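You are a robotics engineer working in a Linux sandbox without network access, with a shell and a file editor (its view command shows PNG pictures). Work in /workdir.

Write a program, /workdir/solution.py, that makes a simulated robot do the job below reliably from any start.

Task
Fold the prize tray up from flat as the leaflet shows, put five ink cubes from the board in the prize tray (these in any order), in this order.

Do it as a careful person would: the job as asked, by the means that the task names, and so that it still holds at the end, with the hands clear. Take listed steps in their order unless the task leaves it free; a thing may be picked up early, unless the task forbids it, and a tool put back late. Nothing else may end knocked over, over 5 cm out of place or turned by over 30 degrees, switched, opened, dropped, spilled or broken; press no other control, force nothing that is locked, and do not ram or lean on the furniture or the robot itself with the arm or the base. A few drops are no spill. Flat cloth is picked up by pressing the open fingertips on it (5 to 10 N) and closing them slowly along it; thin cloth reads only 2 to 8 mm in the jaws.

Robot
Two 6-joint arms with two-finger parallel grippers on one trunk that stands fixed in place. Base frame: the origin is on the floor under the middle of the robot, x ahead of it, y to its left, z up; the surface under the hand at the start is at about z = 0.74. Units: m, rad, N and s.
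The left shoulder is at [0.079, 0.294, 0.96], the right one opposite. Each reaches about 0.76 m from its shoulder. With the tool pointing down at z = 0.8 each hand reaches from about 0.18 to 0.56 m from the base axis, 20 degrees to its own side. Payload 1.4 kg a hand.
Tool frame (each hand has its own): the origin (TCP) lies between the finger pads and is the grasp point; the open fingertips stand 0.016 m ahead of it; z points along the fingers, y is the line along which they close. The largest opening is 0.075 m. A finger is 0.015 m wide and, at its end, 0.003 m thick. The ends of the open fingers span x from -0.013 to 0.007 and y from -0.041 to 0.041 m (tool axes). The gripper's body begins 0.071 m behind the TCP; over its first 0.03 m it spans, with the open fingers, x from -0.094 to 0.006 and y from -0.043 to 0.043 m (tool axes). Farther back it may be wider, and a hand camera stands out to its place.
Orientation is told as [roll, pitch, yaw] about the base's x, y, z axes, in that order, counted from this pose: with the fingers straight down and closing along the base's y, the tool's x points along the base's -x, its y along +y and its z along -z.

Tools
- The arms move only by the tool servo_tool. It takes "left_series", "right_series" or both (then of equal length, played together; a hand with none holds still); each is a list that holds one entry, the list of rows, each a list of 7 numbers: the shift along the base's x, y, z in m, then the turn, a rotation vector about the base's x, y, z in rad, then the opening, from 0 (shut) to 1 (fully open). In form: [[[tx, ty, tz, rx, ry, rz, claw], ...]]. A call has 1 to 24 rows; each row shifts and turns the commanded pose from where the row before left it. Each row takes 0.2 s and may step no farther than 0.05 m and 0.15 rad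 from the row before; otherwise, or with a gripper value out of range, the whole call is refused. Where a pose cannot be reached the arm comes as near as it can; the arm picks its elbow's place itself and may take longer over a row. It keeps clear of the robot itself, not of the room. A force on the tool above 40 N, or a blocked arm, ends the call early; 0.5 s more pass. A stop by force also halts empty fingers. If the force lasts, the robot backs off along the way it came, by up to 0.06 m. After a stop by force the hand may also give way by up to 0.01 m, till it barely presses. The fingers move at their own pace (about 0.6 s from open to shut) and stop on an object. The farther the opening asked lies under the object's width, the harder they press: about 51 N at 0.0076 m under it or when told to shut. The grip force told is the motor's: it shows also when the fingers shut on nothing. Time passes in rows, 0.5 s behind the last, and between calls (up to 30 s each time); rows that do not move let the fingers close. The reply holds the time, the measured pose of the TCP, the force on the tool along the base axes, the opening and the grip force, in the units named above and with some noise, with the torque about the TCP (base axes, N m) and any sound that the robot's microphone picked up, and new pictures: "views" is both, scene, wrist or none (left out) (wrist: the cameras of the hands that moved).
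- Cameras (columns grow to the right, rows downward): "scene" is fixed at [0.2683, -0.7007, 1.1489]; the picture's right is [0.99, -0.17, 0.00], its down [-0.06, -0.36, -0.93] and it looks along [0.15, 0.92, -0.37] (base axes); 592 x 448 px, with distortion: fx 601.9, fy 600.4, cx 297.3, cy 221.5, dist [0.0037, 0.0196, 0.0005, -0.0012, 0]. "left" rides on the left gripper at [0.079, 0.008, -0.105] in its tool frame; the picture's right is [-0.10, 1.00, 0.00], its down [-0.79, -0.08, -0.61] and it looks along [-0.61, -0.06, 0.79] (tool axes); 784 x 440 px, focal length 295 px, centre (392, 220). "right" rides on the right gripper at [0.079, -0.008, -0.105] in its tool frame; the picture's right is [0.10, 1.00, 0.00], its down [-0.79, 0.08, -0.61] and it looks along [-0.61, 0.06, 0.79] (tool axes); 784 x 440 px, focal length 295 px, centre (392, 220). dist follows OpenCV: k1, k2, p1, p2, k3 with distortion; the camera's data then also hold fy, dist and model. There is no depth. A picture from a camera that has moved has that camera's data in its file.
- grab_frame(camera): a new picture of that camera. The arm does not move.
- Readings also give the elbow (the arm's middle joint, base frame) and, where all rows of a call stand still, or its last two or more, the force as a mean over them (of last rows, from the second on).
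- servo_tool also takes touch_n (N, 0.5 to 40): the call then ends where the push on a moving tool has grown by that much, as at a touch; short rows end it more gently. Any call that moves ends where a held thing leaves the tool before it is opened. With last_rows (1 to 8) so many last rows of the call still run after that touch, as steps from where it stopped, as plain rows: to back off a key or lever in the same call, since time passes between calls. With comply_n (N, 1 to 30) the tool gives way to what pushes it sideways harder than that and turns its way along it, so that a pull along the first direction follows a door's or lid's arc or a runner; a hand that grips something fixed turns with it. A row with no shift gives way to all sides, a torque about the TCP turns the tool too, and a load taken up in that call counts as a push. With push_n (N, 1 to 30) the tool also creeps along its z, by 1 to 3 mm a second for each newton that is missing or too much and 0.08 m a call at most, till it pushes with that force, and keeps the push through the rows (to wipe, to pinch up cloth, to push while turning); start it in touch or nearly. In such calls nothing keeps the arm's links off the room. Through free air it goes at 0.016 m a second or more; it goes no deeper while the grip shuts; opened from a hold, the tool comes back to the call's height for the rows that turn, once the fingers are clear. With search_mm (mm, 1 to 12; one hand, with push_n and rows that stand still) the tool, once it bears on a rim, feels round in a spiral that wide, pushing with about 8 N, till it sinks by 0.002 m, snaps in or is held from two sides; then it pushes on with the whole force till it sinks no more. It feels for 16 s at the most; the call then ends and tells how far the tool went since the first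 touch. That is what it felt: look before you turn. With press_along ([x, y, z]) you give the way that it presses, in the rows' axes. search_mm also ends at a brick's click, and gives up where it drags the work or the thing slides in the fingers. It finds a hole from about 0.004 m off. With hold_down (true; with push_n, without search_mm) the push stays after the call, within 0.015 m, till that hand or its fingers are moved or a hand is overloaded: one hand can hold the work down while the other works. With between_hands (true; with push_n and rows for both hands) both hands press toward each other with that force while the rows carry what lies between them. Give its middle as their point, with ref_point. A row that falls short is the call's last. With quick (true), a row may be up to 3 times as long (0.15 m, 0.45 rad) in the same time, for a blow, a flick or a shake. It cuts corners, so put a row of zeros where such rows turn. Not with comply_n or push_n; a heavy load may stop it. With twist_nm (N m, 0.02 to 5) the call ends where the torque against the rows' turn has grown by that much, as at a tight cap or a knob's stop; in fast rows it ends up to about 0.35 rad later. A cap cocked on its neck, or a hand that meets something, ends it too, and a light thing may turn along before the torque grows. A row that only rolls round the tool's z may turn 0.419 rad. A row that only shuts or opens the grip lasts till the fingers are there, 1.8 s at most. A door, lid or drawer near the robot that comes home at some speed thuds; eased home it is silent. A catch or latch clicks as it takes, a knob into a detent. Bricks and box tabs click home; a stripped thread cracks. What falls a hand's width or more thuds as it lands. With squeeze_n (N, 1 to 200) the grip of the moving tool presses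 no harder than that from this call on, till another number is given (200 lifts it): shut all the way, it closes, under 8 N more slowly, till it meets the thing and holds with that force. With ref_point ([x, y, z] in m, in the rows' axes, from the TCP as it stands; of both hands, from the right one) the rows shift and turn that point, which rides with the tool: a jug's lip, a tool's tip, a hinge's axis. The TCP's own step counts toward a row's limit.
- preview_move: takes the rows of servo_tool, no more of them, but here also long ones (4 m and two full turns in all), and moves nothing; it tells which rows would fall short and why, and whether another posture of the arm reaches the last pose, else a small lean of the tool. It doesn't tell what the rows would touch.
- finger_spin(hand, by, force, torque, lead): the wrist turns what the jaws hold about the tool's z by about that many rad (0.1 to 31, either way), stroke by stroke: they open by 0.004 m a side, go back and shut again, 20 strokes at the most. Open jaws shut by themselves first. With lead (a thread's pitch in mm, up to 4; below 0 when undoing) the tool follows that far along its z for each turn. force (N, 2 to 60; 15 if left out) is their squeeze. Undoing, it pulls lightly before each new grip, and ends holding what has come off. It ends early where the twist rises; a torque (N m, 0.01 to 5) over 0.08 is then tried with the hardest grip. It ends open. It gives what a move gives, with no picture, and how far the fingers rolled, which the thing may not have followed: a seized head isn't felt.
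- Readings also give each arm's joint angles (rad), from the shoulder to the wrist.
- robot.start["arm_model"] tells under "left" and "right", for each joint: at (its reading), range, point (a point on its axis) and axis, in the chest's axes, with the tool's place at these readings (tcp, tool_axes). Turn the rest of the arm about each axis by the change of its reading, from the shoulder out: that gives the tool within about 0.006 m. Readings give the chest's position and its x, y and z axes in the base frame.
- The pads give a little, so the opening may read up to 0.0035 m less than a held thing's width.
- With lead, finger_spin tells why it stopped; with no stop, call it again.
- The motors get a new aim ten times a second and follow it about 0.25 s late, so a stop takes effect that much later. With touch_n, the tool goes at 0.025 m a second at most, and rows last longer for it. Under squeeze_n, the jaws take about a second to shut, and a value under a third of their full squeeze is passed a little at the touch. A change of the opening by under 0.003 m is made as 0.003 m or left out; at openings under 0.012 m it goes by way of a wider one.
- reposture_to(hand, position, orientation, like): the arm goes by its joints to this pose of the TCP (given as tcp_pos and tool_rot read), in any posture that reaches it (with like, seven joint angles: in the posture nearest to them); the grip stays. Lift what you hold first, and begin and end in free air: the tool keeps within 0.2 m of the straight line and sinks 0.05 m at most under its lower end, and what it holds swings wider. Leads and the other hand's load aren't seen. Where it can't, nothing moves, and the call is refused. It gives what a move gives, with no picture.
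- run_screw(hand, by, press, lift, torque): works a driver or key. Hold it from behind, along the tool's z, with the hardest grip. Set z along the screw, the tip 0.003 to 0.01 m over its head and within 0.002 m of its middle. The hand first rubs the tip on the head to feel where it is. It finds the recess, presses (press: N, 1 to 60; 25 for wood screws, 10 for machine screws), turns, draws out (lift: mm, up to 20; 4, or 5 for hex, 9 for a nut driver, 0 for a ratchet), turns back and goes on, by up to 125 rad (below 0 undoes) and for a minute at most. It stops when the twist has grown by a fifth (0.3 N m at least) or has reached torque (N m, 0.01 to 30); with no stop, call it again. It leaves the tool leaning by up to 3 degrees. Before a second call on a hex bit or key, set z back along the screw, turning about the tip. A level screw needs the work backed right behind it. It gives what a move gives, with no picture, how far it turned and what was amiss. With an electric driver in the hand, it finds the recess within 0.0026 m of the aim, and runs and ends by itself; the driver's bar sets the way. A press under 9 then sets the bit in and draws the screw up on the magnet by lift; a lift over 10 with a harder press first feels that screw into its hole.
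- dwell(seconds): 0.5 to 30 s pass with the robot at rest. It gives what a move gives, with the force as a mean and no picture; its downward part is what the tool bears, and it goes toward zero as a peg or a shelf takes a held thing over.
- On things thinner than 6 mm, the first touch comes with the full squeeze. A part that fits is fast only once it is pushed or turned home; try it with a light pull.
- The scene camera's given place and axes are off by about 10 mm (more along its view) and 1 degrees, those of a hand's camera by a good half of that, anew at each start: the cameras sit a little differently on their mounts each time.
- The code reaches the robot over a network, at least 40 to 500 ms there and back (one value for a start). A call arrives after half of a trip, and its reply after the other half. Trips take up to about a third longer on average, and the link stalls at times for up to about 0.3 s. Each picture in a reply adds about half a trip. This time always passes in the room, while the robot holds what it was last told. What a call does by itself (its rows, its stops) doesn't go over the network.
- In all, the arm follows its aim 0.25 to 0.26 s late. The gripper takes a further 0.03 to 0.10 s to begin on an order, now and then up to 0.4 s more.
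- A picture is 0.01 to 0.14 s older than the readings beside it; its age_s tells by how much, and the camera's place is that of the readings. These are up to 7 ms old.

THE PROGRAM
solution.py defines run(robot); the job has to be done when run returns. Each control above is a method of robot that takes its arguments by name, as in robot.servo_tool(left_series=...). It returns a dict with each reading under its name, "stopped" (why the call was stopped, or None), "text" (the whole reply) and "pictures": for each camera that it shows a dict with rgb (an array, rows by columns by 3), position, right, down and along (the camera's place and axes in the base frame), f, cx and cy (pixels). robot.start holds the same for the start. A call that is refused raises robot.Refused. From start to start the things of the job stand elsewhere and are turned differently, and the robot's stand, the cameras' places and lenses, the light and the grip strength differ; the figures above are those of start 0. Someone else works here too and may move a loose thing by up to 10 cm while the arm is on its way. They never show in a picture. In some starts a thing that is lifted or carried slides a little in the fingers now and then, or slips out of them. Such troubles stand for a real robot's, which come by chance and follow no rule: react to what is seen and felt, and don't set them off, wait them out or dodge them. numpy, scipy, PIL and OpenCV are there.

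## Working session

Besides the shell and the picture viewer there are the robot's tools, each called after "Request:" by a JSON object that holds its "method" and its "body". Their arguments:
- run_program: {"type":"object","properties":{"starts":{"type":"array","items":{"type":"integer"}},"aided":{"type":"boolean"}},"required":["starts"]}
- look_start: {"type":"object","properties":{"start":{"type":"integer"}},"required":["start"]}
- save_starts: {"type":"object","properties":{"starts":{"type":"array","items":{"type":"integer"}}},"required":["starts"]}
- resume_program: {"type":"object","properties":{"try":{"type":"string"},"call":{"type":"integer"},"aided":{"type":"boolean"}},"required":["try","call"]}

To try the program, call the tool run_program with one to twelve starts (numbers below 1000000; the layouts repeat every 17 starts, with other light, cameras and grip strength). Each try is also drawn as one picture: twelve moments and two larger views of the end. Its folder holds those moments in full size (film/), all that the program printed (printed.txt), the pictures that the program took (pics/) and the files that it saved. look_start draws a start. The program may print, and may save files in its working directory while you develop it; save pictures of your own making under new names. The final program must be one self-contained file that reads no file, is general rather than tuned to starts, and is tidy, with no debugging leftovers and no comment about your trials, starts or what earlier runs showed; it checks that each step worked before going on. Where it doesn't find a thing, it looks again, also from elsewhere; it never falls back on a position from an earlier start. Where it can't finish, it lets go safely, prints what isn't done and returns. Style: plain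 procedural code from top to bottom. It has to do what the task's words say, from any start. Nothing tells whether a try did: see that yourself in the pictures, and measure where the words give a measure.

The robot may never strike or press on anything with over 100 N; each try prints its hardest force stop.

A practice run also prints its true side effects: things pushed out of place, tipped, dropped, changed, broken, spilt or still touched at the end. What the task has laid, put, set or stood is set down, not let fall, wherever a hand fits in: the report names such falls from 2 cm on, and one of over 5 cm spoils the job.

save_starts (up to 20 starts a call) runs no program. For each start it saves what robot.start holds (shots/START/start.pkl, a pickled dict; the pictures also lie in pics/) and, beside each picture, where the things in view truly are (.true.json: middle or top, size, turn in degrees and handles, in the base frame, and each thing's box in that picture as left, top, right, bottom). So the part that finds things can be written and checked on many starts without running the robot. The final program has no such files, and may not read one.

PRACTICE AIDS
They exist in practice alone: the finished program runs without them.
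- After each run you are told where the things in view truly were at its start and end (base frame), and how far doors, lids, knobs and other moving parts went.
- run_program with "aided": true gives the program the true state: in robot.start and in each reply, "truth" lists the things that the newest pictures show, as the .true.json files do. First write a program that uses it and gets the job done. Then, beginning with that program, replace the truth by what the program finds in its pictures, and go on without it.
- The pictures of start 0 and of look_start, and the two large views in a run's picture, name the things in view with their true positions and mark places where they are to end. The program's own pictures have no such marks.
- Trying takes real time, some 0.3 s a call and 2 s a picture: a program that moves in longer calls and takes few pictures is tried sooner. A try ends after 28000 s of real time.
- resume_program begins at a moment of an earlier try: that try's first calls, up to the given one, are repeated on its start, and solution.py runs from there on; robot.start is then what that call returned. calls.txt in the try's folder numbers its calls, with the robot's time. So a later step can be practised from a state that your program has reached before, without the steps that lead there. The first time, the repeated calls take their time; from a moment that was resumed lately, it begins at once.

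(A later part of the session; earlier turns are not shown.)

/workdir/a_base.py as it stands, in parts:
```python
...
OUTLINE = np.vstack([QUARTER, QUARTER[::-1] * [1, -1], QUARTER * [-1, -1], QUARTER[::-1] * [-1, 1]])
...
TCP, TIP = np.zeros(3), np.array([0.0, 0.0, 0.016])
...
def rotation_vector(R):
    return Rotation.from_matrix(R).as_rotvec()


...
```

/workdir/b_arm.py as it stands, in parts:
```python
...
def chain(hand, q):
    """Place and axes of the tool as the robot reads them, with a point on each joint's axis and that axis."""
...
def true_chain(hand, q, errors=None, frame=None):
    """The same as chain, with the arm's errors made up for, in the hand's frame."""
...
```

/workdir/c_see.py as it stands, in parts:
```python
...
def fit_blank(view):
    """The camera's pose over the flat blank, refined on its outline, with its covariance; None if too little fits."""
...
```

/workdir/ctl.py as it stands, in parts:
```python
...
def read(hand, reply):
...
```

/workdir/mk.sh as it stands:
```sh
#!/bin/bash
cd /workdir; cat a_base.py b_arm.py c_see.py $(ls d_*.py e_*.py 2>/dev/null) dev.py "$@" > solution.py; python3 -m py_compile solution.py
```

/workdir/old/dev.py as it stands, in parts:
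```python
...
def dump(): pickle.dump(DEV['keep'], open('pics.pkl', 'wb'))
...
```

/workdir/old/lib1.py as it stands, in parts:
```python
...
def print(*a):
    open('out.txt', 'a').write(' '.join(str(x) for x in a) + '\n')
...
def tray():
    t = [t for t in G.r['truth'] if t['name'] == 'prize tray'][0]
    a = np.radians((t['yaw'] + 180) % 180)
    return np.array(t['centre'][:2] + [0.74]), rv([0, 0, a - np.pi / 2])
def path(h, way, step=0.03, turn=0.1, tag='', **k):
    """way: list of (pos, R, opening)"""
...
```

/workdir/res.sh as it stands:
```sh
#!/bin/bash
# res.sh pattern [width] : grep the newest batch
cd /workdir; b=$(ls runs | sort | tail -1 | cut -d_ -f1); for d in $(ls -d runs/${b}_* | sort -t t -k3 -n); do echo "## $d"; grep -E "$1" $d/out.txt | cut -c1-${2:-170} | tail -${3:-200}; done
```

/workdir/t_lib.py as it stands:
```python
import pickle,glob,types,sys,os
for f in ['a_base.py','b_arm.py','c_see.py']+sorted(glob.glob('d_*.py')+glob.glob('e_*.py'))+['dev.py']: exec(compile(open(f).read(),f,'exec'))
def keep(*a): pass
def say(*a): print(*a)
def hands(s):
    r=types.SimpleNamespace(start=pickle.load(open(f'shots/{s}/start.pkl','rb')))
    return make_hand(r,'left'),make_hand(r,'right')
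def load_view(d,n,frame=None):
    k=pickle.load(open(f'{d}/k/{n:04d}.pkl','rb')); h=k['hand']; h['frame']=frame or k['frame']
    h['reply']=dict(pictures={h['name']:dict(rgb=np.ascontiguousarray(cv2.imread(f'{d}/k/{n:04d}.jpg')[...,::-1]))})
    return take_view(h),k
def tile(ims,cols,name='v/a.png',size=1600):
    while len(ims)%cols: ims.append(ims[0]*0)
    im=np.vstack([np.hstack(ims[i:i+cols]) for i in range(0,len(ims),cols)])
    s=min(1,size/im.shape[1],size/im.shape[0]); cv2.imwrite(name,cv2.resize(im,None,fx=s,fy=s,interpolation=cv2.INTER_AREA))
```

Request:
{"method": "run_program", "body": {"starts": [1,6,7,11,14,15], "aided": true}}

```text
start 1: the program ran to its end; ended at 64 s after 18 calls; force stops 0; side effects: none; picture: runs/047_start1/film.png
truly, at the start (base frame, m): prize tray middle [0.468, 0.128, 0.741], turned -110.0 degrees; ink cube middle [0.38, -0.225, 0.76], turned -102.0 degrees; prize tray inside top [0.471, 0.126, 0.742], turned -110.0 degrees; ink cube middle [0.469, -0.158, 0.76], turned -101.0 degrees; ink cube middle [0.39, -0.147, 0.76], turned -94.0 degrees; ink cube middle [0.544, -0.207, 0.76], turned -93.0 degrees; ink cube middle [0.459, -0.235, 0.76], turned -95.0 degrees; prize tray right front ear middle [0.347, 0.042, 0.741], turned to 0.0 degrees (shut 90.0, open 0.0); prize tray front wall middle [0.387, 0.157, 0.741], turned to 0.0 degrees (shut 90.0, open 0.0); prize tray right outer wall middle [0.428, 0.017, 0.741], turned to 0.0 degrees (shut 90.0, open 0.0); prize tray right wall top middle [0.419, -0.006, 0.741], turned to 0.0 degrees (shut 90.0, open 0.0); prize tray right inner wall middle [0.411, -0.029, 0.741], turned to 0.0 degrees (shut 90.0, open 0.0); prize tray right back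 ear middle [0.506, -0.015, 0.741], turned to 0.0 degrees (shut 90.0, open 0.0); prize tray left front ear middle [0.43, 0.27, 0.741], turned to 0.0 degrees (shut 90.0, open 0.0); prize tray back wall middle [0.548, 0.099, 0.741], turned to 0.0 degrees (shut 90.0, open 0.0); prize tray left outer wall middle [0.508, 0.239, 0.741], turned to 0.0 degrees (shut 90.0, open 0.0)
truly, at the end (base frame, m): prize tray middle [0.468, 0.128, 0.741], turned -110.0 degrees; ink cube middle [0.38, -0.225, 0.76], turned -102.0 degrees; prize tray inside top [0.471, 0.126, 0.742], turned -110.0 degrees; ink cube middle [0.469, -0.158, 0.76], turned -101.0 degrees; ink cube middle [0.39, -0.147, 0.76], turned -94.0 degrees; ink cube middle [0.544, -0.207, 0.76], turned -93.0 degrees; ink cube middle [0.459, -0.235, 0.76], turned -95.0 degrees; prize tray left front ear middle [0.43, 0.27, 0.741], turned to 0.0 degrees (shut 90.0, open 0.0); prize tray front wall middle [0.387, 0.157, 0.741], turned to 0.0 degrees (shut 90.0, open 0.0); board middle [0.464, -0.196, 0.745], turned -97.0 degrees; prize tray left outer wall middle [0.508, 0.239, 0.741], turned to 0.0 degrees (shut 90.0, open 0.0); prize tray left wall top middle [0.516, 0.261, 0.741], turned to 0.0 degrees (shut 90.0, open 0.0); prize tray left inner wall middle [0.524, 0.284, 0.741], turned to 0.0 degrees (shut 90.0, open 0.0); leaf-stamped t-shirt middle [0.548, -0.456, 0.77], its own corners (two of the hem, then the upper outer ends) [[0.567, -0.407, 0.742], [0.562, -0.473, 0.741], [0.565, -0.54, 0.741], [0.509, -0.393, 0.741]], the middle of its top edge [0.537, -0.509, 0.767], 21% lying open; prize tray right front ear middle [0.347, 0.042, 0.741], turned to 0.0 degrees (shut 90.0, open 0.0); prize tray left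 back ear middle [0.588, 0.213, 0.741], turned to 0.0 degrees (shut 90.0, open 0.0)
truly, parts that move: prize tray right front ear turns from 90 (shut) to 0 (open) degrees: 0 at the start, 0 to 0 on the way, 0 at the end; prize tray front wall turns from 90 (shut) to 0 (open) degrees: 0 at the start, 0 to 0 on the way, 0 at the end; prize tray right outer wall turns from 90 (shut) to 0 (open) degrees: 0 at the start, 0 to 0 on the way, 0 at the end; prize tray right wall top turns from 90 (shut) to 0 (open) degrees: 0 at the start, 0 to 0 on the way, 0 at the end; prize tray right inner wall turns from 90 (shut) to 0 (open) degrees: 0 at the start, 0 to 0 on the way, 0 at the end; prize tray right back ear turns from 90 (shut) to 0 (open) degrees: 0 at the start, 0 to 0 on the way, 0 at the end; prize tray left front ear turns from 90 (shut) to 0 (open) degrees: 0 at the start, 0 to 0 on the way, 0 at the end; prize tray back wall turns from 90 (shut) to 0 (open) degrees: 0 at the start, 0 to 0 on the way, 0 at the end

start 6: the program ran to its end; ended at 56 s after 18 calls; force stops 0; side effects: none; picture: runs/047_start6/film.png
truly, at the start (base frame, m): prize tray middle [0.453, 0.238, 0.741], turned -83.0 degrees; ink cube middle [0.393, -0.052, 0.76], turned -89.0 degrees; prize tray inside top [0.457, 0.239, 0.742], turned -83.0 degrees; ink cube middle [0.474, -0.014, 0.76], turned -87.0 degrees; ink cube middle [0.313, -0.05, 0.76], turned -96.0 degrees; ink cube middle [0.394, 0.026, 0.76], turned -95.0 degrees; ink cube middle [0.314, 0.028, 0.76], turned -88.0 degrees; board middle [0.394, -0.013, 0.745], turned -91.0 degrees; leaf-stamped t-shirt middle [0.448, -0.256, 0.77], its own corners (two of the hem, then the upper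 outer ends) [[0.467, -0.208, 0.742], [0.462, -0.273, 0.741], [0.465, -0.34, 0.741], [0.409, -0.194, 0.741]], the middle of its top edge [0.437, -0.309, 0.767], 21% lying open; prize tray front wall middle [0.368, 0.228, 0.741], turned to 0.0 degrees (shut 90.0, open 0.0); prize tray right front ear middle [0.384, 0.108, 0.741], turned to 0.0 degrees (shut 90.0, open 0.0); prize tray right inner wall middle [0.473, 0.073, 0.741], turned to -0.0 degrees (shut 90.0, open 0.0); prize tray left front ear middle [0.355, 0.348, 0.741], turned to 0.0 degrees (shut 90.0, open 0.0); prize tray right wall top middle [0.47, 0.097, 0.741], turned to -0.0 degrees (shut 90.0, open 0.0); prize tray right outer wall middle [0.467, 0.121, 0.741], turned to -0.0 degrees (shut 90.0, open 0.0); prize tray left outer wall middle [0.439, 0.355, 0.741], turned to 0.0 degrees (shut 90.0, open 0.0)
truly, at the end (base frame, m): prize tray middle [0.453, 0.238, 0.741], turned -83.0 degrees; ink cube middle [0.393, -0.052, 0.76], turned -89.0 degrees; prize tray inside top [0.457, 0.239, 0.742], turned -83.0 degrees; ink cube middle [0.474, -0.014, 0.76], turned -87.0 degrees; ink cube middle [0.313, -0.05, 0.76], turned -96.0 degrees; ink cube middle [0.394, 0.026, 0.76], turned -95.0 degrees; ink cube middle [0.314, 0.028, 0.76], turned -88.0 degrees; prize tray left front ear middle [0.355, 0.348, 0.741], turned to 0.0 degrees (shut 90.0, open 0.0); prize tray front wall middle [0.368, 0.228, 0.741], turned to 0.0 degrees (shut 90.0, open 0.0); leaf-stamped t-shirt middle [0.448, -0.256, 0.77], its own corners (two of the hem, then the upper outer ends) [[0.467, -0.208, 0.742], [0.462, -0.273, 0.741], [0.465, -0.34, 0.741], [0.409, -0.194, 0.741]], the middle of its top edge [0.437, -0.309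, 0.767], 21% lying open; prize tray left outer wall middle [0.439, 0.355, 0.741], turned to 0.0 degrees (shut 90.0, open 0.0); prize tray left wall top middle [0.436, 0.379, 0.741], turned to 0.0 degrees (shut 90.0, open 0.0); prize tray left inner wall middle [0.433, 0.403, 0.741], turned to 0.0 degrees (shut 90.0, open 0.0); prize tray left back ear middle [0.522, 0.368, 0.741], turned to 0.0 degrees (shut 90.0, open 0.0); prize tray right front ear middle [0.384, 0.108, 0.741], turned to 0.0 degrees (shut 90.0, open 0.0); prize tray back wall middle [0.538, 0.248, 0.741], turned to 0.0 degrees (shut 90.0, open 0.0)
truly, parts that move: prize tray front wall turns from 90 (shut) to 0 (open) degrees: 0 at the start, 0 to 0 on the way, 0 at the end; prize tray right front ear turns from 90 (shut) to 0 (open) degrees: 0 at the start, 0 to 0 on the way, 0 at the end; prize tray right inner wall turns from 90 (shut) to 0 (open) degrees: -0 at the start, -0 to -0 on the way, -0 at the end; prize tray left front ear turns from 90 (shut) to 0 (open) degrees: 0 at the start, 0 to 0 on the way, 0 at the end; prize tray right wall top turns from 90 (shut) to 0 (open) degrees: -0 at the start, -0 to -0 on the way, -0 at the end; prize tray right outer wall turns from 90 (shut) to 0 (open) degrees: -0 at the start, -0 to -0 on the way, -0 at the end; prize tray left outer wall turns from 90 (shut) to 0 (open) degrees: 0 at the start, 0 to 0 on the way, 0 at the end; prize tray back wall turns from 90 (shut) to 0 (open) degrees: 0 at the start, 0 to 0 on the way, 0 at the end

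start 7: the program ran to its end; ended at 38 s after 13 calls; force stops 0; side effects: none; picture: runs/047_start7/film.png
truly, at the start (base frame, m): prize tray middle [0.531, 0.178, 0.741], turned -90.0 degrees; ink cube middle [0.51, -0.1, 0.76], turned -91.0 degrees; prize tray inside top [0.535, 0.178, 0.742], turned -90.0 degrees; ink cube middle [0.514, -0.023, 0.76], turned -97.0 degrees; ink cube middle [0.43, -0.097, 0.76], turned -98.0 degrees; ink cube middle [0.434, -0.019, 0.76], turned -90.0 degrees; ink cube middle [0.592, -0.065, 0.76], turned -89.0 degrees; board middle [0.512, -0.061, 0.745], turned -93.0 degrees; prize tray right front ear middle [0.447, 0.057, 0.741], turned to 0.0 degrees (shut 90.0, open 0.0); prize tray front wall middle [0.445, 0.178, 0.741], turned to 0.0 degrees (shut 90.0, open 0.0); prize tray right inner wall middle [0.531, 0.012, 0.741], turned to -0.0 degrees (shut 90.0, open 0.0); prize tray right wall top middle [0.531, 0.036, 0.741], turned to -0.0 degrees (shut 90.0, open 0.0); prize tray right outer wall middle [0.531, 0.06, 0.741], turned to -0.0 degrees (shut 90.0, open 0.0); prize tray left front ear middle [0.447, 0.299, 0.741], turned to 0.0 degrees (shut 90.0, open 0.0); leaf-stamped t-shirt middle [0.548, -0.306, 0.77], its own corners (two of the hem, then the upper outer ends) [[0.567, -0.257, 0.742], [0.562, -0.323, 0.741], [0.565, -0.39, 0.741], [0.509, -0.243, 0.741]], the middle of its top edge [0.537, -0.359, 0.767], 21% lying open; prize tray left outer wall middle [0.531, 0.296, 0.741], turned to 0.0 degrees (shut 90.0, open 0.0)
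truly, at the end (base frame, m): prize tray middle [0.531, 0.178, 0.741], turned -90.0 degrees; ink cube middle [0.51, -0.1, 0.76], turned -91.0 degrees; prize tray inside top [0.535, 0.178, 0.742], turned -90.0 degrees; ink cube middle [0.514, -0.023, 0.76], turned -97.0 degrees; ink cube middle [0.43, -0.097, 0.76], turned -98.0 degrees; ink cube middle [0.434, -0.019, 0.76], turned -90.0 degrees; ink cube middle [0.592, -0.065, 0.76], turned -89.0 degrees; prize tray right front ear middle [0.447, 0.057, 0.741], turned to 0.0 degrees (shut 90.0, open 0.0); prize tray right outer wall middle [0.531, 0.06, 0.741], turned to -0.0 degrees (shut 90.0, open 0.0); prize tray right wall top middle [0.531, 0.036, 0.741], turned to -0.0 degrees (shut 90.0, open 0.0); prize tray right inner wall middle [0.531, 0.012, 0.741], turned to -0.0 degrees (shut 90.0, open 0.0); board middle [0.512, -0.061, 0.745], turned -93.0 degrees; prize tray right back ear middle [0.615, 0.057, 0.741], turned to 0.0 degrees (shut 90.0, open 0.0); prize tray front wall middle [0.445, 0.178, 0.741], turned to 0.0 degrees (shut 90.0, open 0.0); prize tray back wall middle [0.616, 0.178, 0.741], turned to 0.0 degrees (shut 90.0, open 0.0); prize tray left front ear middle [0.447, 0.299, 0.741], turned to 0.0 degrees (shut 90.0, open 0.0)
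truly, parts that move: prize tray right front ear turns from 90 (shut) to 0 (open) degrees: 0 at the start, 0 to 0 on the way, 0 at the end; prize tray front wall turns from 90 (shut) to 0 (open) degrees: 0 at the start, 0 to 0 on the way, 0 at the end; prize tray right inner wall turns from 90 (shut) to 0 (open) degrees: -0 at the start, -0 to -0 on the way, -0 at the end; prize tray right wall top turns from 90 (shut) to 0 (open) degrees: -0 at the start, -0 to -0 on the way, -0 at the end; prize tray right outer wall turns from 90 (shut) to 0 (open) degrees: -0 at the start, -0 to -0 on the way, -0 at the end; prize tray left front ear turns from 90 (shut) to 0 (open) degrees: 0 at the start, 0 to 0 on the way, 0 at the end; prize tray left outer wall turns from 90 (shut) to 0 (open) degrees: 0 at the start, 0 to 0 on the way, 0 at the end; prize tray left wall top turns from 90 (shut) to 0 (open) degrees: 0 at the start, 0 to 0 on the way, 0 at the end

start 11: the program ran to its end; ended at 54 s after 18 calls; force stops 0; side effects: none; picture: runs/047_start11/film.png
truly, at the start (base frame, m): prize tray middle [0.392, 0.31, 0.741], turned 60.0 degrees; ink cube middle [0.38, 0.046, 0.76], turned -103.0 degrees; prize tray inside top [0.389, 0.312, 0.742], turned 60.0 degrees; ink cube middle [0.368, -0.031, 0.76], turned -97.0 degrees; ink cube middle [0.289, -0.018, 0.76], turned -104.0 degrees; ink cube middle [0.453, -0.005, 0.76], turned -95.0 degrees; ink cube middle [0.301, 0.059, 0.76], turned -96.0 degrees; prize tray left outer wall middle [0.333, 0.208, 0.741], turned to 0.0 degrees (shut 90.0, open 0.0); prize tray left back ear middle [0.259, 0.248, 0.741], turned to 0.0 degrees (shut 90.0, open 0.0); prize tray back wall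 middle [0.319, 0.353, 0.741], turned to 0.0 degrees (shut 90.0, open 0.0); prize tray left wall top middle [0.32, 0.187, 0.741], turned to 0.0 degrees (shut 90.0, open 0.0); prize tray left inner wall middle [0.308, 0.166, 0.741], turned to 0.0 degrees (shut 90.0, open 0.0); prize tray left front ear middle [0.404, 0.163, 0.741], turned to 0.0 degrees (shut 90.0, open 0.0); prize tray front wall middle [0.466, 0.266, 0.741], turned to 0.0 degrees (shut 90.0, open 0.0); folded yellow t-shirt middle [0.4, -0.565, 0.771], turned -89.0 degrees; leaf-stamped t-shirt middle [0.448, -0.256, 0.77], its own corners (two of the hem, then the upper outer ends) [[0.467, -0.208, 0.742], [0.462, -0.273, 0.741], [0.465, -0.34, 0.741], [0.409, -0.194, 0.741]], the middle of its top edge [0.437, -0.309, 0.767], 21% lying open
truly, at the end (base frame, m): prize tray middle [0.392, 0.31, 0.741], turned 60.0 degrees; ink cube middle [0.38, 0.046, 0.76], turned -103.0 degrees; prize tray inside top [0.389, 0.312, 0.742], turned 60.0 degrees; ink cube middle [0.368, -0.031, 0.76], turned -97.0 degrees; ink cube middle [0.289, -0.018, 0.76], turned -104.0 degrees; ink cube middle [0.453, -0.005, 0.76], turned -95.0 degrees; ink cube middle [0.301, 0.059, 0.76], turned -96.0 degrees; prize tray back wall middle [0.319, 0.353, 0.741], turned to 0.0 degrees (shut 90.0, open 0.0); prize tray left back ear middle [0.259, 0.248, 0.741], turned to 0.0 degrees (shut 90.0, open 0.0); leaf-stamped t-shirt middle [0.448, -0.256, 0.77], its own corners (two of the hem, then the upper outer ends) [[0.467, -0.208, 0.742], [0.462, -0.273, 0.741], [0.465, -0.34, 0.741], [0.409, -0.194, 0.741]], the middle of its top edge [0.437, -0.309, 0.767], 21% lying open; prize tray left outer wall middle [0.333,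 0.208, 0.741], turned to 0.0 degrees (shut 90.0, open 0.0); prize tray left wall top middle [0.32, 0.187, 0.741], turned to 0.0 degrees (shut 90.0, open 0.0); prize tray left inner wall middle [0.308, 0.166, 0.741], turned to 0.0 degrees (shut 90.0, open 0.0); prize tray right back ear middle [0.381, 0.457, 0.741], turned to 0.0 degrees (shut 90.0, open 0.0); prize tray front wall middle [0.466, 0.266, 0.741], turned to 0.0 degrees (shut 90.0, open 0.0); prize tray right outer wall middle [0.452, 0.412, 0.741], turned to 0.0 degrees (shut 90.0, open 0.0)
truly, parts that move: prize tray left outer wall turns from 90 (shut) to 0 (open) degrees: 0 at the start, 0 to 0 on the way, 0 at the end; prize tray left back ear turns from 90 (shut) to 0 (open) degrees: 0 at the start, 0 to 0 on the way, 0 at the end; prize tray back wall turns from 90 (shut) to 0 (open) degrees: 0 at the start, 0 to 0 on the way, 0 at the end; prize tray left wall top turns from 90 (shut) to 0 (open) degrees: 0 at the start, 0 to 0 on the way, 0 at the end; prize tray left inner wall turns from 90 (shut) to 0 (open) degrees: 0 at the start, 0 to 0 on the way, 0 at the end; prize tray left front ear turns from 90 (shut) to 0 (open) degrees: 0 at the start, 0 to 0 on the way, 0 at the end; prize tray front wall turns from 90 (shut) to 0 (open) degrees: 0 at the start, 0 to 0 on the way, 0 at the end; prize tray right outer wall turns from 90 (shut) to 0 (open) degrees: 0 at the start, 0 to 0 on the way, 0 at the end

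start 14: the program ran to its end; ended at 56 s after 18 calls; force stops 0; side effects: none; picture: runs/047_start14/film.png
truly, at the start (base frame, m): prize tray middle [0.51, 0.075, 0.741], turned -82.0 degrees; ink cube middle [0.506, -0.315, 0.76], turned 86.0 degrees; prize tray inside top [0.513, 0.075, 0.742], turned -82.0 degrees; ink cube middle [0.586, -0.315, 0.76], turned 93.0 degrees; ink cube middle [0.506, -0.237, 0.76], turned 92.0 degrees; ink cube middle [0.586, -0.237, 0.76], turned 85.0 degrees; ink cube middle [0.426, -0.276, 0.76], turned 94.0 degrees; prize tray front wall middle [0.425, 0.063, 0.741], turned to 0.0 degrees (shut 90.0, open 0.0); prize tray right front ear middle [0.443, -0.057, 0.741], turned to 0.0 degrees (shut 90.0, open 0.0); prize tray left front ear middle [0.409, 0.183, 0.741], turned to 0.0 degrees (shut 90.0, open 0.0); prize tray right outer wall middle [0.526, -0.042, 0.741], turned to 0.0 degrees (shut 90.0, open 0.0); prize tray right wall top middle [0.529, -0.066, 0.741], turned to 0.0 degrees (shut 90.0, open 0.0); folded yellow t-shirt middle [0.5, -0.765, 0.771], turned -89.0 degrees; prize tray right inner wall middle [0.533, -0.09, 0.741], turned to 0.0 degrees (shut 90.0, open 0.0); prize tray left outer wall middle [0.493, 0.192, 0.741], turned to 0.0 degrees (shut 90.0, open 0.0); folded yellow t-shirt middle [0.51, -0.761, 0.75], turned -91.0 degrees
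truly, at the end (base frame, m): prize tray middle [0.51, 0.075, 0.741], turned -82.0 degrees; ink cube middle [0.506, -0.315, 0.76], turned 86.0 degrees; prize tray inside top [0.513, 0.075, 0.742], turned -82.0 degrees; ink cube middle [0.586, -0.315, 0.76], turned 93.0 degrees; ink cube middle [0.506, -0.237, 0.76], turned 92.0 degrees; ink cube middle [0.586, -0.237, 0.76], turned 85.0 degrees; ink cube middle [0.426, -0.276, 0.76], turned 94.0 degrees; prize tray left front ear middle [0.409, 0.183, 0.741], turned to 0.0 degrees (shut 90.0, open 0.0); board middle [0.506, -0.276, 0.745], turned 90.0 degrees; prize tray left inner wall middle [0.487, 0.239, 0.741], turned to 0.0 degrees (shut 90.0, open 0.0); prize tray left wall top middle [0.49, 0.216, 0.741], turned to 0.0 degrees (shut 90.0, open 0.0); prize tray left outer wall middle [0.493, 0.192, 0.741], turned to 0.0 degrees (shut 90.0, open 0.0); leaf-stamped t-shirt middle [0.548, -0.456, 0.77], its own corners (two of the hem, then the upper outer ends) [[0.567, -0.408, 0.742], [0.562, -0.473, 0.741], [0.565, -0.54, 0.741], [0.509, -0.394, 0.741]], the middle of its top edge [0.537, -0.509, 0.766], 21% lying open; prize tray front wall middle [0.425, 0.063, 0.741], turned to 0.0 degrees (shut 90.0, open 0.0); prize tray right front ear middle [0.443, -0.057, 0.741], turned to 0.0 degrees (shut 90.0, open 0.0); prize tray left back ear middle [0.576, 0.206, 0.741], turned to 0.0 degrees (shut 90.0, open 0.0)
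truly, parts that move: prize tray front wall turns from 90 (shut) to 0 (open) degrees: 0 at the start, 0 to 0 on the way, 0 at the end; prize tray right front ear turns from 90 (shut) to 0 (open) degrees: 0 at the start, 0 to 0 on the way, 0 at the end; prize tray left front ear turns from 90 (shut) to 0 (open) degrees: 0 at the start, 0 to 0 on the way, 0 at the end; prize tray right outer wall turns from 90 (shut) to 0 (open) degrees: 0 at the start, 0 to 0 on the way, 0 at the end; prize tray right wall top turns from 90 (shut) to 0 (open) degrees: 0 at the start, 0 to 0 on the way, 0 at the end; prize tray right inner wall turns from 90 (shut) to 0 (open) degrees: 0 at the start, 0 to 0 on the way, 0 at the end; prize tray left outer wall turns from 90 (shut) to 0 (open) degrees: 0 at the start, 0 to 0 on the way, 0 at the end; prize tray left wall top turns from 90 (shut) to 0 (open) degrees: 0 at the start, 0 to 0 on the way, 0 at the end

start 15: the program ran to its end; ended at 53 s after 17 calls; force stops 0; side effects: none; picture: runs/047_start15/film.png
truly, at the start (base frame, m): prize tray middle [0.394, 0.043, 0.741], turned -112.0 degrees; ink cube middle [0.418, -0.206, 0.76], turned 106.0 degrees; prize tray inside top [0.398, 0.042, 0.742], turned -112.0 degrees; ink cube middle [0.35, -0.263, 0.76], turned 108.0 degrees; ink cube middle [0.495, -0.186, 0.76], turned 99.0 degrees; ink cube middle [0.515, -0.261, 0.76], turned 107.0 degrees; ink cube middle [0.437, -0.281, 0.76], turned 100.0 degrees; prize tray right front ear middle [0.271, -0.037, 0.741], turned to 0.0 degrees (shut 90.0, open 0.0); prize tray front wall middle [0.315, 0.076, 0.741], turned to 0.0 degrees (shut 90.0, open 0.0); prize tray right outer wall middle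 [0.35, -0.066, 0.741], turned to 0.0 degrees (shut 90.0, open 0.0); board middle [0.428, -0.244, 0.745], turned 104.0 degrees; prize tray right wall top middle [0.341, -0.088, 0.741], turned to 0.0 degrees (shut 90.0, open 0.0); prize tray right inner wall middle [0.332, -0.111, 0.741], turned to 0.0 degrees (shut 90.0, open 0.0); leaf-stamped t-shirt middle [0.498, -0.456, 0.77], its own corners (two of the hem, then the upper outer ends) [[0.517, -0.408, 0.742], [0.512, -0.473, 0.741], [0.515, -0.54, 0.741], [0.459, -0.394, 0.741]], the middle of its top edge [0.487, -0.509, 0.767], 21% lying open; prize tray left front ear middle [0.362, 0.187, 0.741], turned to 0.0 degrees (shut 90.0, open 0.0); prize tray right back ear middle [0.427, -0.101, 0.741], turned to 0.0 degrees (shut 90.0, open 0.0)
truly, at the end (base frame, m): prize tray middle [0.394, 0.043, 0.741], turned -112.0 degrees; ink cube middle [0.418, -0.206, 0.76], turned 106.0 degrees; prize tray inside top [0.398, 0.042, 0.742], turned -112.0 degrees; ink cube middle [0.35, -0.263, 0.76], turned 108.0 degrees; ink cube middle [0.495, -0.186, 0.76], turned 99.0 degrees; ink cube middle [0.515, -0.261, 0.76], turned 107.0 degrees; ink cube middle [0.437, -0.281, 0.76], turned 100.0 degrees; board middle [0.428, -0.244, 0.745], turned 104.0 degrees; prize tray left front ear middle [0.362, 0.187, 0.741], turned to 0.0 degrees (shut 90.0, open 0.0); prize tray left inner wall middle [0.457, 0.197, 0.741], turned to 0.0 degrees (shut 90.0, open 0.0); prize tray right inner wall middle [0.332, -0.111, 0.741], turned to 0.0 degrees (shut 90.0, open 0.0); prize tray left wall top middle [0.448, 0.175, 0.741], turned to 0.0 degrees (shut 90.0, open 0.0); prize tray left outer wall middle [0.439, 0.153, 0.741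], turned to 0.0 degrees (shut 90.0, open 0.0); leaf-stamped t-shirt middle [0.498, -0.456, 0.77], its own corners (two of the hem, then the upper outer ends) [[0.517, -0.408, 0.742], [0.512, -0.473, 0.741], [0.515, -0.54, 0.741], [0.459, -0.394, 0.741]], the middle of its top edge [0.487, -0.509, 0.767], 21% lying open; prize tray right wall top middle [0.341, -0.088, 0.741], turned to 0.0 degrees (shut 90.0, open 0.0); prize tray right back ear middle [0.427, -0.101, 0.741], turned to 0.0 degrees (shut 90.0, open 0.0)
truly, parts that move: prize tray right front ear turns from 90 (shut) to 0 (open) degrees: 0 at the start, 0 to 0 on the way, 0 at the end; prize tray front wall turns from 90 (shut) to 0 (open) degrees: 0 at the start, 0 to 0 on the way, 0 at the end; prize tray right outer wall turns from 90 (shut) to 0 (open) degrees: 0 at the start, 0 to 0 on the way, 0 at the end; prize tray right wall top turns from 90 (shut) to 0 (open) degrees: 0 at the start, 0 to 0 on the way, 0 at the end; prize tray right inner wall turns from 90 (shut) to 0 (open) degrees: 0 at the start, 0 to 0 on the way, 0 at the end; prize tray left front ear turns from 90 (shut) to 0 (open) degrees: 0 at the start, 0 to 0 on the way, 0 at the end; prize tray right back ear turns from 90 (shut) to 0 (open) degrees: 0 at the start, 0 to 0 on the way, 0 at the end; prize tray left outer wall turns from 90 (shut) to 0 (open) degrees: 0 at the start, 0 to 0 on the way, 0 at the end
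```

```bash
cd /workdir; ./res.sh '.' | grep -v '^sight' ; ./res.sh '^sight' | awk '{printf "%s ", ($1=="##")?"\n"$2:substr($2,1,1)$3":"$4}'
```

```text
## runs/047_start1
find 0.568 [0.028 0.028 0.   ] -18.0
tray [0.465 0.13  0.74 ] 69.714 0.331 468,128,-110 
STATE cal call 18 real 44 cpu 3
## runs/047_start6
find 0.708 [0.032 0.124 0.   ] 2.0
16  r at 408,198,99 e 16,187,-1 F -1,-2,2 w0.0  right hand out of reach, approached as far as the arm can: row 1 (row 1: the arm is stretched; short by 0.006 m and 0.0 ra
tray [0.446 0.235 0.74 ] 96.978 0.339 453,238,-83 
STATE cal call 18 real 45 cpu 3
## runs/047_start7
find 0.546 [0.108 0.06  0.   ] -2.0
find 0.718 [0.108 0.076 0.   ] -2.0
CRASH                                     (-0.02, -0.11, 0.07, 70, 10, -20), (-0.04, -0.04, 0.07, 60, 30, 0), (-0.05, -0.2, 0.1, 0, 0, 0),
                                      (0, -0.22, 0.09, 90, 25, 15)], 0.002)
  File "solution.py", line 469, in sight_blank
    if p is None or not travel(hand, p, R, 0.0, views='wrist'):
                        ~~~~~~^^^^^^^^^^^^^^^^^^^^^^^^^^^^^^^^
  File "solution.py", line 271, in travel
    return glide(hand, way[int(here[2] > height):] + [(p, R), ()], at, step=0.04, turn=0.14, mode='free', **options)
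  File "solution.py", line 235, in glide
    rows, states = plan_rows(hand, way, at, step, turn, mode)
                   ~~~~~~~~~^^^^^^^^^^^^^^^^^^^^^^^^^^^^^^^^^
  File "solution.py", line 217, in plan_rows
    raise ValueError('the %s hand cannot reach a place that it needs' % hand['name'])
ValueError: the right hand cannot reach a place that it needs
## runs/047_start11
find 0.683 [-0.044  0.216  0.   ] -30.0
15  r at 372,128,89 e 16,-91,19 F -3,-7,-0 w0.0  right hand out of reach, approached as far as the arm can: row 2 (row 2: the arm would meet the other arm; short by 0.012
tray [0.396 0.307 0.74 ] 59.58 0.343 392,310,60 
STATE cal call 18 real 44 cpu 3
## runs/047_start14
find 0.588 [ 0.076 -0.008  0.   ] 6.0
tray [0.51  0.072 0.74 ] 97.009 0.356 510,75,-82 
STATE cal call 18 real 45 cpu 3
## runs/047_start15
find 0.622 [-0.032 -0.04   0.   ] -26.0
tray [0.395 0.038 0.74 ] 66.471 0.305 394,43,-112 
STATE cal call 17 real 41 cpu 3

runs/047_start1 l1:0.02 l2:0.39 l3:0.96 l4:1.27 l5:1.26 l6:1.32 l7:1.36 l8:1.29 r1:0.01 r2:0.37 r3:0.40 r4:0.43 r5:0.46 r6:0.55 r7:0.53 
runs/047_start6 l1:0.00 l2:0.21 l3:0.70 l4:0.85 l5:0.89 l5:0.89 l6:1.16 l7:1.17 r1:0.04 r2:0.43 r3:0.51 r4:0.54 r5:0.77 r6:0.73 
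runs/047_start7 l1:0.01 l2:0.34 l2:0.34 l3:0.65 l4:0.68 l4:0.68 l5:1.03 l6:1.08 r1:0.07 r2:0.49 
runs/047_start11 l1:0.02 l2:0.76 l3:0.80 l4:1.21 l5:1.14 l6:1.21 l7:1.16 r1:0.04 r2:0.55 r3:0.66 r4:0.66 r5:0.75 r6:0.94 
runs/047_start14 l1:0.01 l2:0.17 l3:0.34 l4:0.79 l5:0.88 l6:1.21 l7:1.14 r1:0.01 r2:0.43 r3:0.47 r4:0.49 r5:0.53 r6:0.60 r7:0.66 
runs/047_start15 l1:0.02 l2:0.48 l3:0.61 l4:0.77 l5:0.83 l6:0.86 l7:0.87 r1:0.05 r2:0.58 r3:0.66 r4:0.56 r5:0.58 r6:0.68 r7:0.66 
```

```bash
cd /workdir
python3 - <<'E'
exec(open('t_lib.py').read())
ims=[];pr=[]
for s in (1,6,11,14,15):
    n,kn,(L,R,tray)=pickle.load(open(f'runs/047_start{s}/cal.pkl','rb'))
    room=tray['room']; im=np.dstack([np.clip(128+room*2000,0,255)]*3).astype(np.uint8); im[room<0,:2]//=2
    O=tray['c'][:2]+OUTLINE@tray['T'][:2,:2].T
    im=cv2.resize(im,None,fx=2,fy=2,interpolation=cv2.INTER_NEAREST)
    cv2.polylines(im,[((O[:,::-1]-[-0.4,0.1])/0.0025).astype(np.int32)],True,(0,255,0),1)
    ims.append(np.ascontiguousarray(im[::-1,::-1]))
    p=cv2.resize(np.clip(tray['print']/tray['teal']*255,0,255).astype(np.uint8),(440,280)); pr.append(np.dstack([p]*3))
    print(s,np.degrees(L['errors'][:6]).round(1),(L['errors'][6:9]*1000).round(),np.degrees(L['errors'][9:11]).round(1),np.degrees(L['errors'][14:]).round(2))
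tile(ims+pr[:3],4)
L,R=hands(0)
for e in (0.1,0.5,1,2,2.9):
    q=L['q0'].copy(); q[2]=e; p,_,pts,_=chain(L,q); print(e,np.linalg.norm(pts[4]-pts[1]))
E
```

```text
1 [-0.   0.6 -0.2 -0.4  0.9  0.4] [ 0. -0.  0.] [-0.  -1.4] [0.05 0.1  0.55 0.76]
6 [ 0.   0.3 -0.2  1.  -0.6  3.7] [ 0. -0. -1.] [-0.3 -1.1] [0.04 0.12 0.65 0.77]
11 [ 0.   1.  -0.1 -1.4 -1.8 -1.5] [-0. -0.  1.] [ 0.2 -1.6] [0.03 0.07 0.68 0.78]
14 [ 0.   0.4 -1.  -0.9 -0.8 -1.5] [-0. -0.  1.] [-0.3 -0.9] [0.06 0.12 0.65 0.84]
15 [ 0.  -0.  -0.6 -1.7 -1.2  1. ] [ 0. -0. -1.] [ 0. -1.] [0.06 0.11 0.53 0.87]
0.1 0.5691236172483883
0.5 0.5526318730475885
1 0.5013890267151501
2 0.31157518826055014
2.9 0.08195555867732707
```

View /workdir/v/a.png

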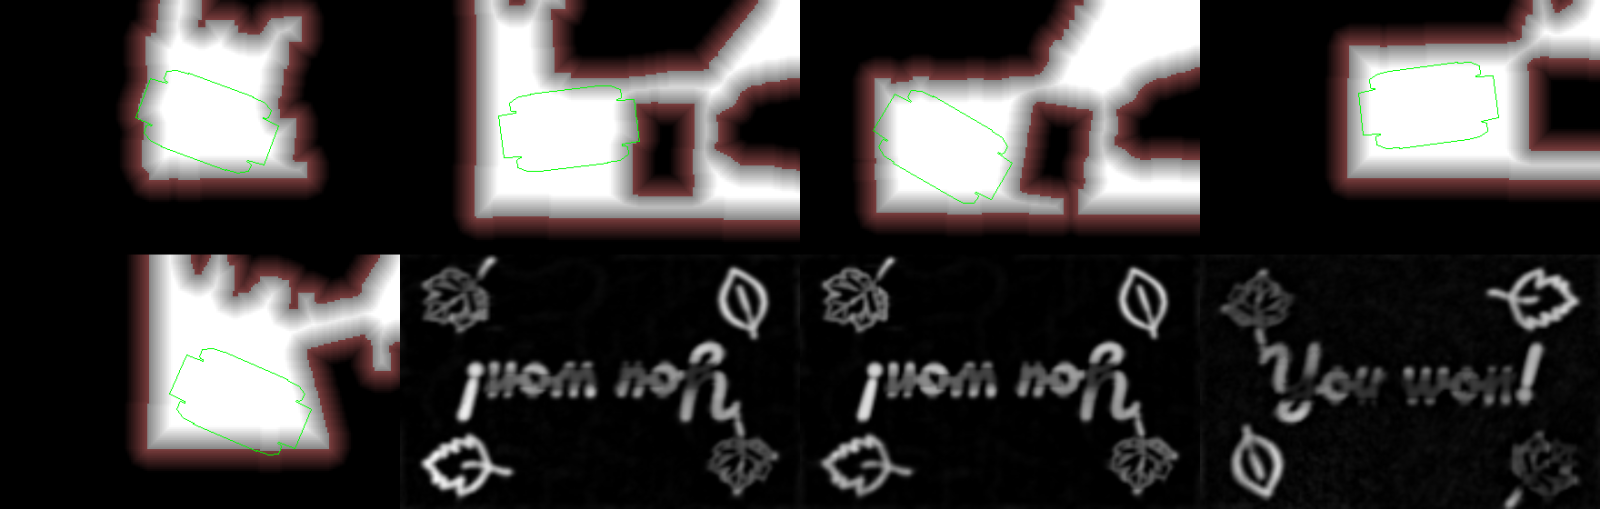

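```bash
cd /workdir && cat > t_c.py <<'E'
exec(open('t_lib.py').read())
data=[]
for d in sorted(glob.glob('runs/047_*')):
    if not os.path.exists(d+'/cal.pkl'): continue
    n,kn,(L,R,tray)=pickle.load(open(d+'/cal.pkl','rb'))
    for H in (L,R):
        H['frame']=tray; V=[]
        for f in sorted(glob.glob(d+'/k/*.pkl')):
            n=int(f[-8:-4])
            if n<3: continue
            k=pickle.load(open(f,'rb'))
            if k['hand']['name']!=H['name']: continue
            v,k=load_view(d,n,tray); p,Rr=true_chain(H,v['q'])[:2]
            v['eye']=p+Rr@H['mount']['eye']; v['axes']=Rr@H['mount']['axes']
            w=fit_blank(v)
            if not w: print(d,n,'nofit'); continue
            w={k:w[k] for k in ('eye','axes','covariance','q')}; V.append(w)
            tip=lambda v:v['eye']+v['axes']@H['mount']['axes'].T@(TIP-H['mount']['eye'])
            print(d[-7:],H['name'][0],n,'tip',((tip(v)-tip(w))*1000).round(1),'rot(tool)',np.degrees(Rr.T@rotation_vector(v['axes']@w['axes'].T)).round(2),'sd',(np.sqrt(np.diag(w['covariance']))*[1e3,1e3,1e3,57,57,57]).round(1)[[2,3,4]])
        data.append((d,H,V))
pickle.dump(data,open('v/caldata.pkl','wb'))
E
python3 t_c.py | grep -E 'start1 |start6 |tart11'
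```

```text
_start1 l 3 tip [ 1.1  2.  -0.6] rot(tool) [ 0.23  0.55 -0.63] sd [0.6 0.2 0.2]
_start1 l 4 tip [0.6 0.1 0.2] rot(tool) [-0.18 -0.22 -0.94] sd [0.6 0.2 0.2]
_start1 l 5 tip [ 1.3 -0.  -0.4] rot(tool) [-0.41  0.35 -0.59] sd [0.6 0.2 0.2]
_start1 l 6 tip [-0.   0.6 -0.2] rot(tool) [-0.56  0.39 -0.84] sd [0.7 0.2 0.2]
_start1 l 7 tip [ 0.2 -1.1 -2.7] rot(tool) [-0.76 -0.5  -0.92] sd [0.9 0.2 0.3]
_start1 l 8 tip [ 2.4 -0.6 -0.1] rot(tool) [ 0.01  0.62 -0.79] sd [0.6 0.2 0.2]
_start1 l 9 tip [ 0.8 -0.8 -0.5] rot(tool) [ 0.21  0.18 -0.65] sd [0.6 0.2 0.2]
_start1 r 11 tip [-0.6  0.4 -0. ] rot(tool) [-0.03 -0.01 -0.1 ] sd [0.6 0.2 0.2]
_start1 r 12 tip [ 0.2 -0.1 -0.3] rot(tool) [ 0.2  -0.07  0.02] sd [0.6 0.2 0.2]
_start1 r 13 tip [ 0.   0.2 -0.1] rot(tool) [ 0.04 -0.04  0.05] sd [0.6 0.2 0.2]
_start1 r 14 tip [-0.7  0.5  0.2] rot(tool) [-0.05 -0.03 -0.22] sd [0.6 0.2 0.2]
_start1 r 15 tip [ 0.1 -1.   0. ] rot(tool) [-0.09 -0.    0.06] sd [0.6 0.2 0.2]
_start1 r 16 tip [ 0.7 -1.   0.1] rot(tool) [0.03 0.12 0.17] sd [0.6 0.2 0.2]
_start1 r 17 tip [0.4 0.2 0.1] rot(tool) [-0.   -0.05  0.01] sd [0.7 0.2 0.2]
start11 l 3 tip [ 0.1  0.2 -0.3] rot(tool) [ 0.32  0.06 -0.04] sd [0.6 0.2 0.2]
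start11 l 4 tip [-0.1 -0.9 -0.3] rot(tool) [-0.04  0.11 -0.17] sd [0.6 0.2 0.2]
start11 l 5 tip [ 0.4 -1.3 -0. ] rot(tool) [-0.28  0.65  0.03] sd [0.6 0.2 0.2]
start11 l 6 tip [-0.  -0.9  0.1] rot(tool) [-0.26  0.25 -0.37] sd [0.7 0.2 0.2]
start11 l 8 tip [ 1.2 -1.4  0.1] rot(tool) [ 0.16  0.44 -0.07] sd [0.6 0.2 0.2]
start11 l 9 tip [-0.8 -1.1 -0.5] rot(tool) [-0.07  0.26  0.1 ] sd [0.6 0.2 0.2]
start11 r 11 tip [ 0.1 -0.3 -0.8] rot(tool) [0.2  0.04 0.09] sd [0.7 0.2 0.2]
start11 r 12 tip [-1.1 -0.1 -0.3] rot(tool) [ 0.03  0.06 -0.25] sd [0.7 0.2 0.2]
start11 r 13 tip [ 0.2 -0.3  0.3] rot(tool) [-0.03  0.23  0.24] sd [0.6 0.2 0.2]
start11 r 14 tip [-0.   0.3  0.1] rot(tool) [ 0.03  0.08 -0.18] sd [0.7 0.2 0.2]
start11 r 16 tip [ 0.9 -0.2  0.3] rot(tool) [-0.28  0.12  0.21] sd [0.6 0.2 0.2]
start11 r 17 tip [ 0.9  0.1 -1.4] rot(tool) [ 0.47  0.27 -0.2 ] sd [0.8 0.2 0.2]
_start6 l 3 tip [-2.2 -1.1 -0.4] rot(tool) [ 0.22 -0.11  0.41] sd [0.6 0.2 0.2]
_start6 l 4 tip [-1.8 -1.5  0.2] rot(tool) [-0.16  0.23  0.22] sd [0.6 0.2 0.2]
_start6 l 5 tip [ 0.3 -2.1 -0.1] rot(tool) [-0.17  0.18  0.58] sd [0.6 0.2 0.2]
_start6 l 6 tip [-0.6 -0.7 -0.2] rot(tool) [-0.03  0.02  0.18] sd [0.6 0.2 0.2]
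runs/047_start6 7 nofit
_start6 l 8 tip [-1.5 -0.3  0.1] rot(tool) [0.1  0.67 0.29] sd [0.6 0.2 0.2]
_start6 l 9 tip [-2.2 -1.9 -0.6] rot(tool) [-0.37  0.24  0.61] sd [0.7 0.2 0.2]
_start6 r 11 tip [-0.6  0.2 -0.8] rot(tool) [ 0.01  0.14 -0.  ] sd [0.8 0.2 0.2]
_start6 r 12 tip [ 1.1 -0.7  0.2] rot(tool) [0.15 0.   0.02] sd [0.6 0.2 0.2]
_start6 r 13 tip [ 0.3 -0.7 -0.1] rot(tool) [0.   0.03 0.22] sd [0.7 0.2 0.2]
_start6 r 14 tip [-0.   0.2 -0.4] rot(tool) [ 0.06 -0.09 -0.11] sd [0.7 0.2 0.2]
_start6 r 15 tip [-0.8  1.5  0.5] rot(tool) [-0.06  0.14  0.04] sd [0.7 0.2 0.2]
_start6 r 17 tip [-0.  -0.1 -0. ] rot(tool) [ 0.02 -0.1  -0.17] sd [0.7 0.2 0.2]
```

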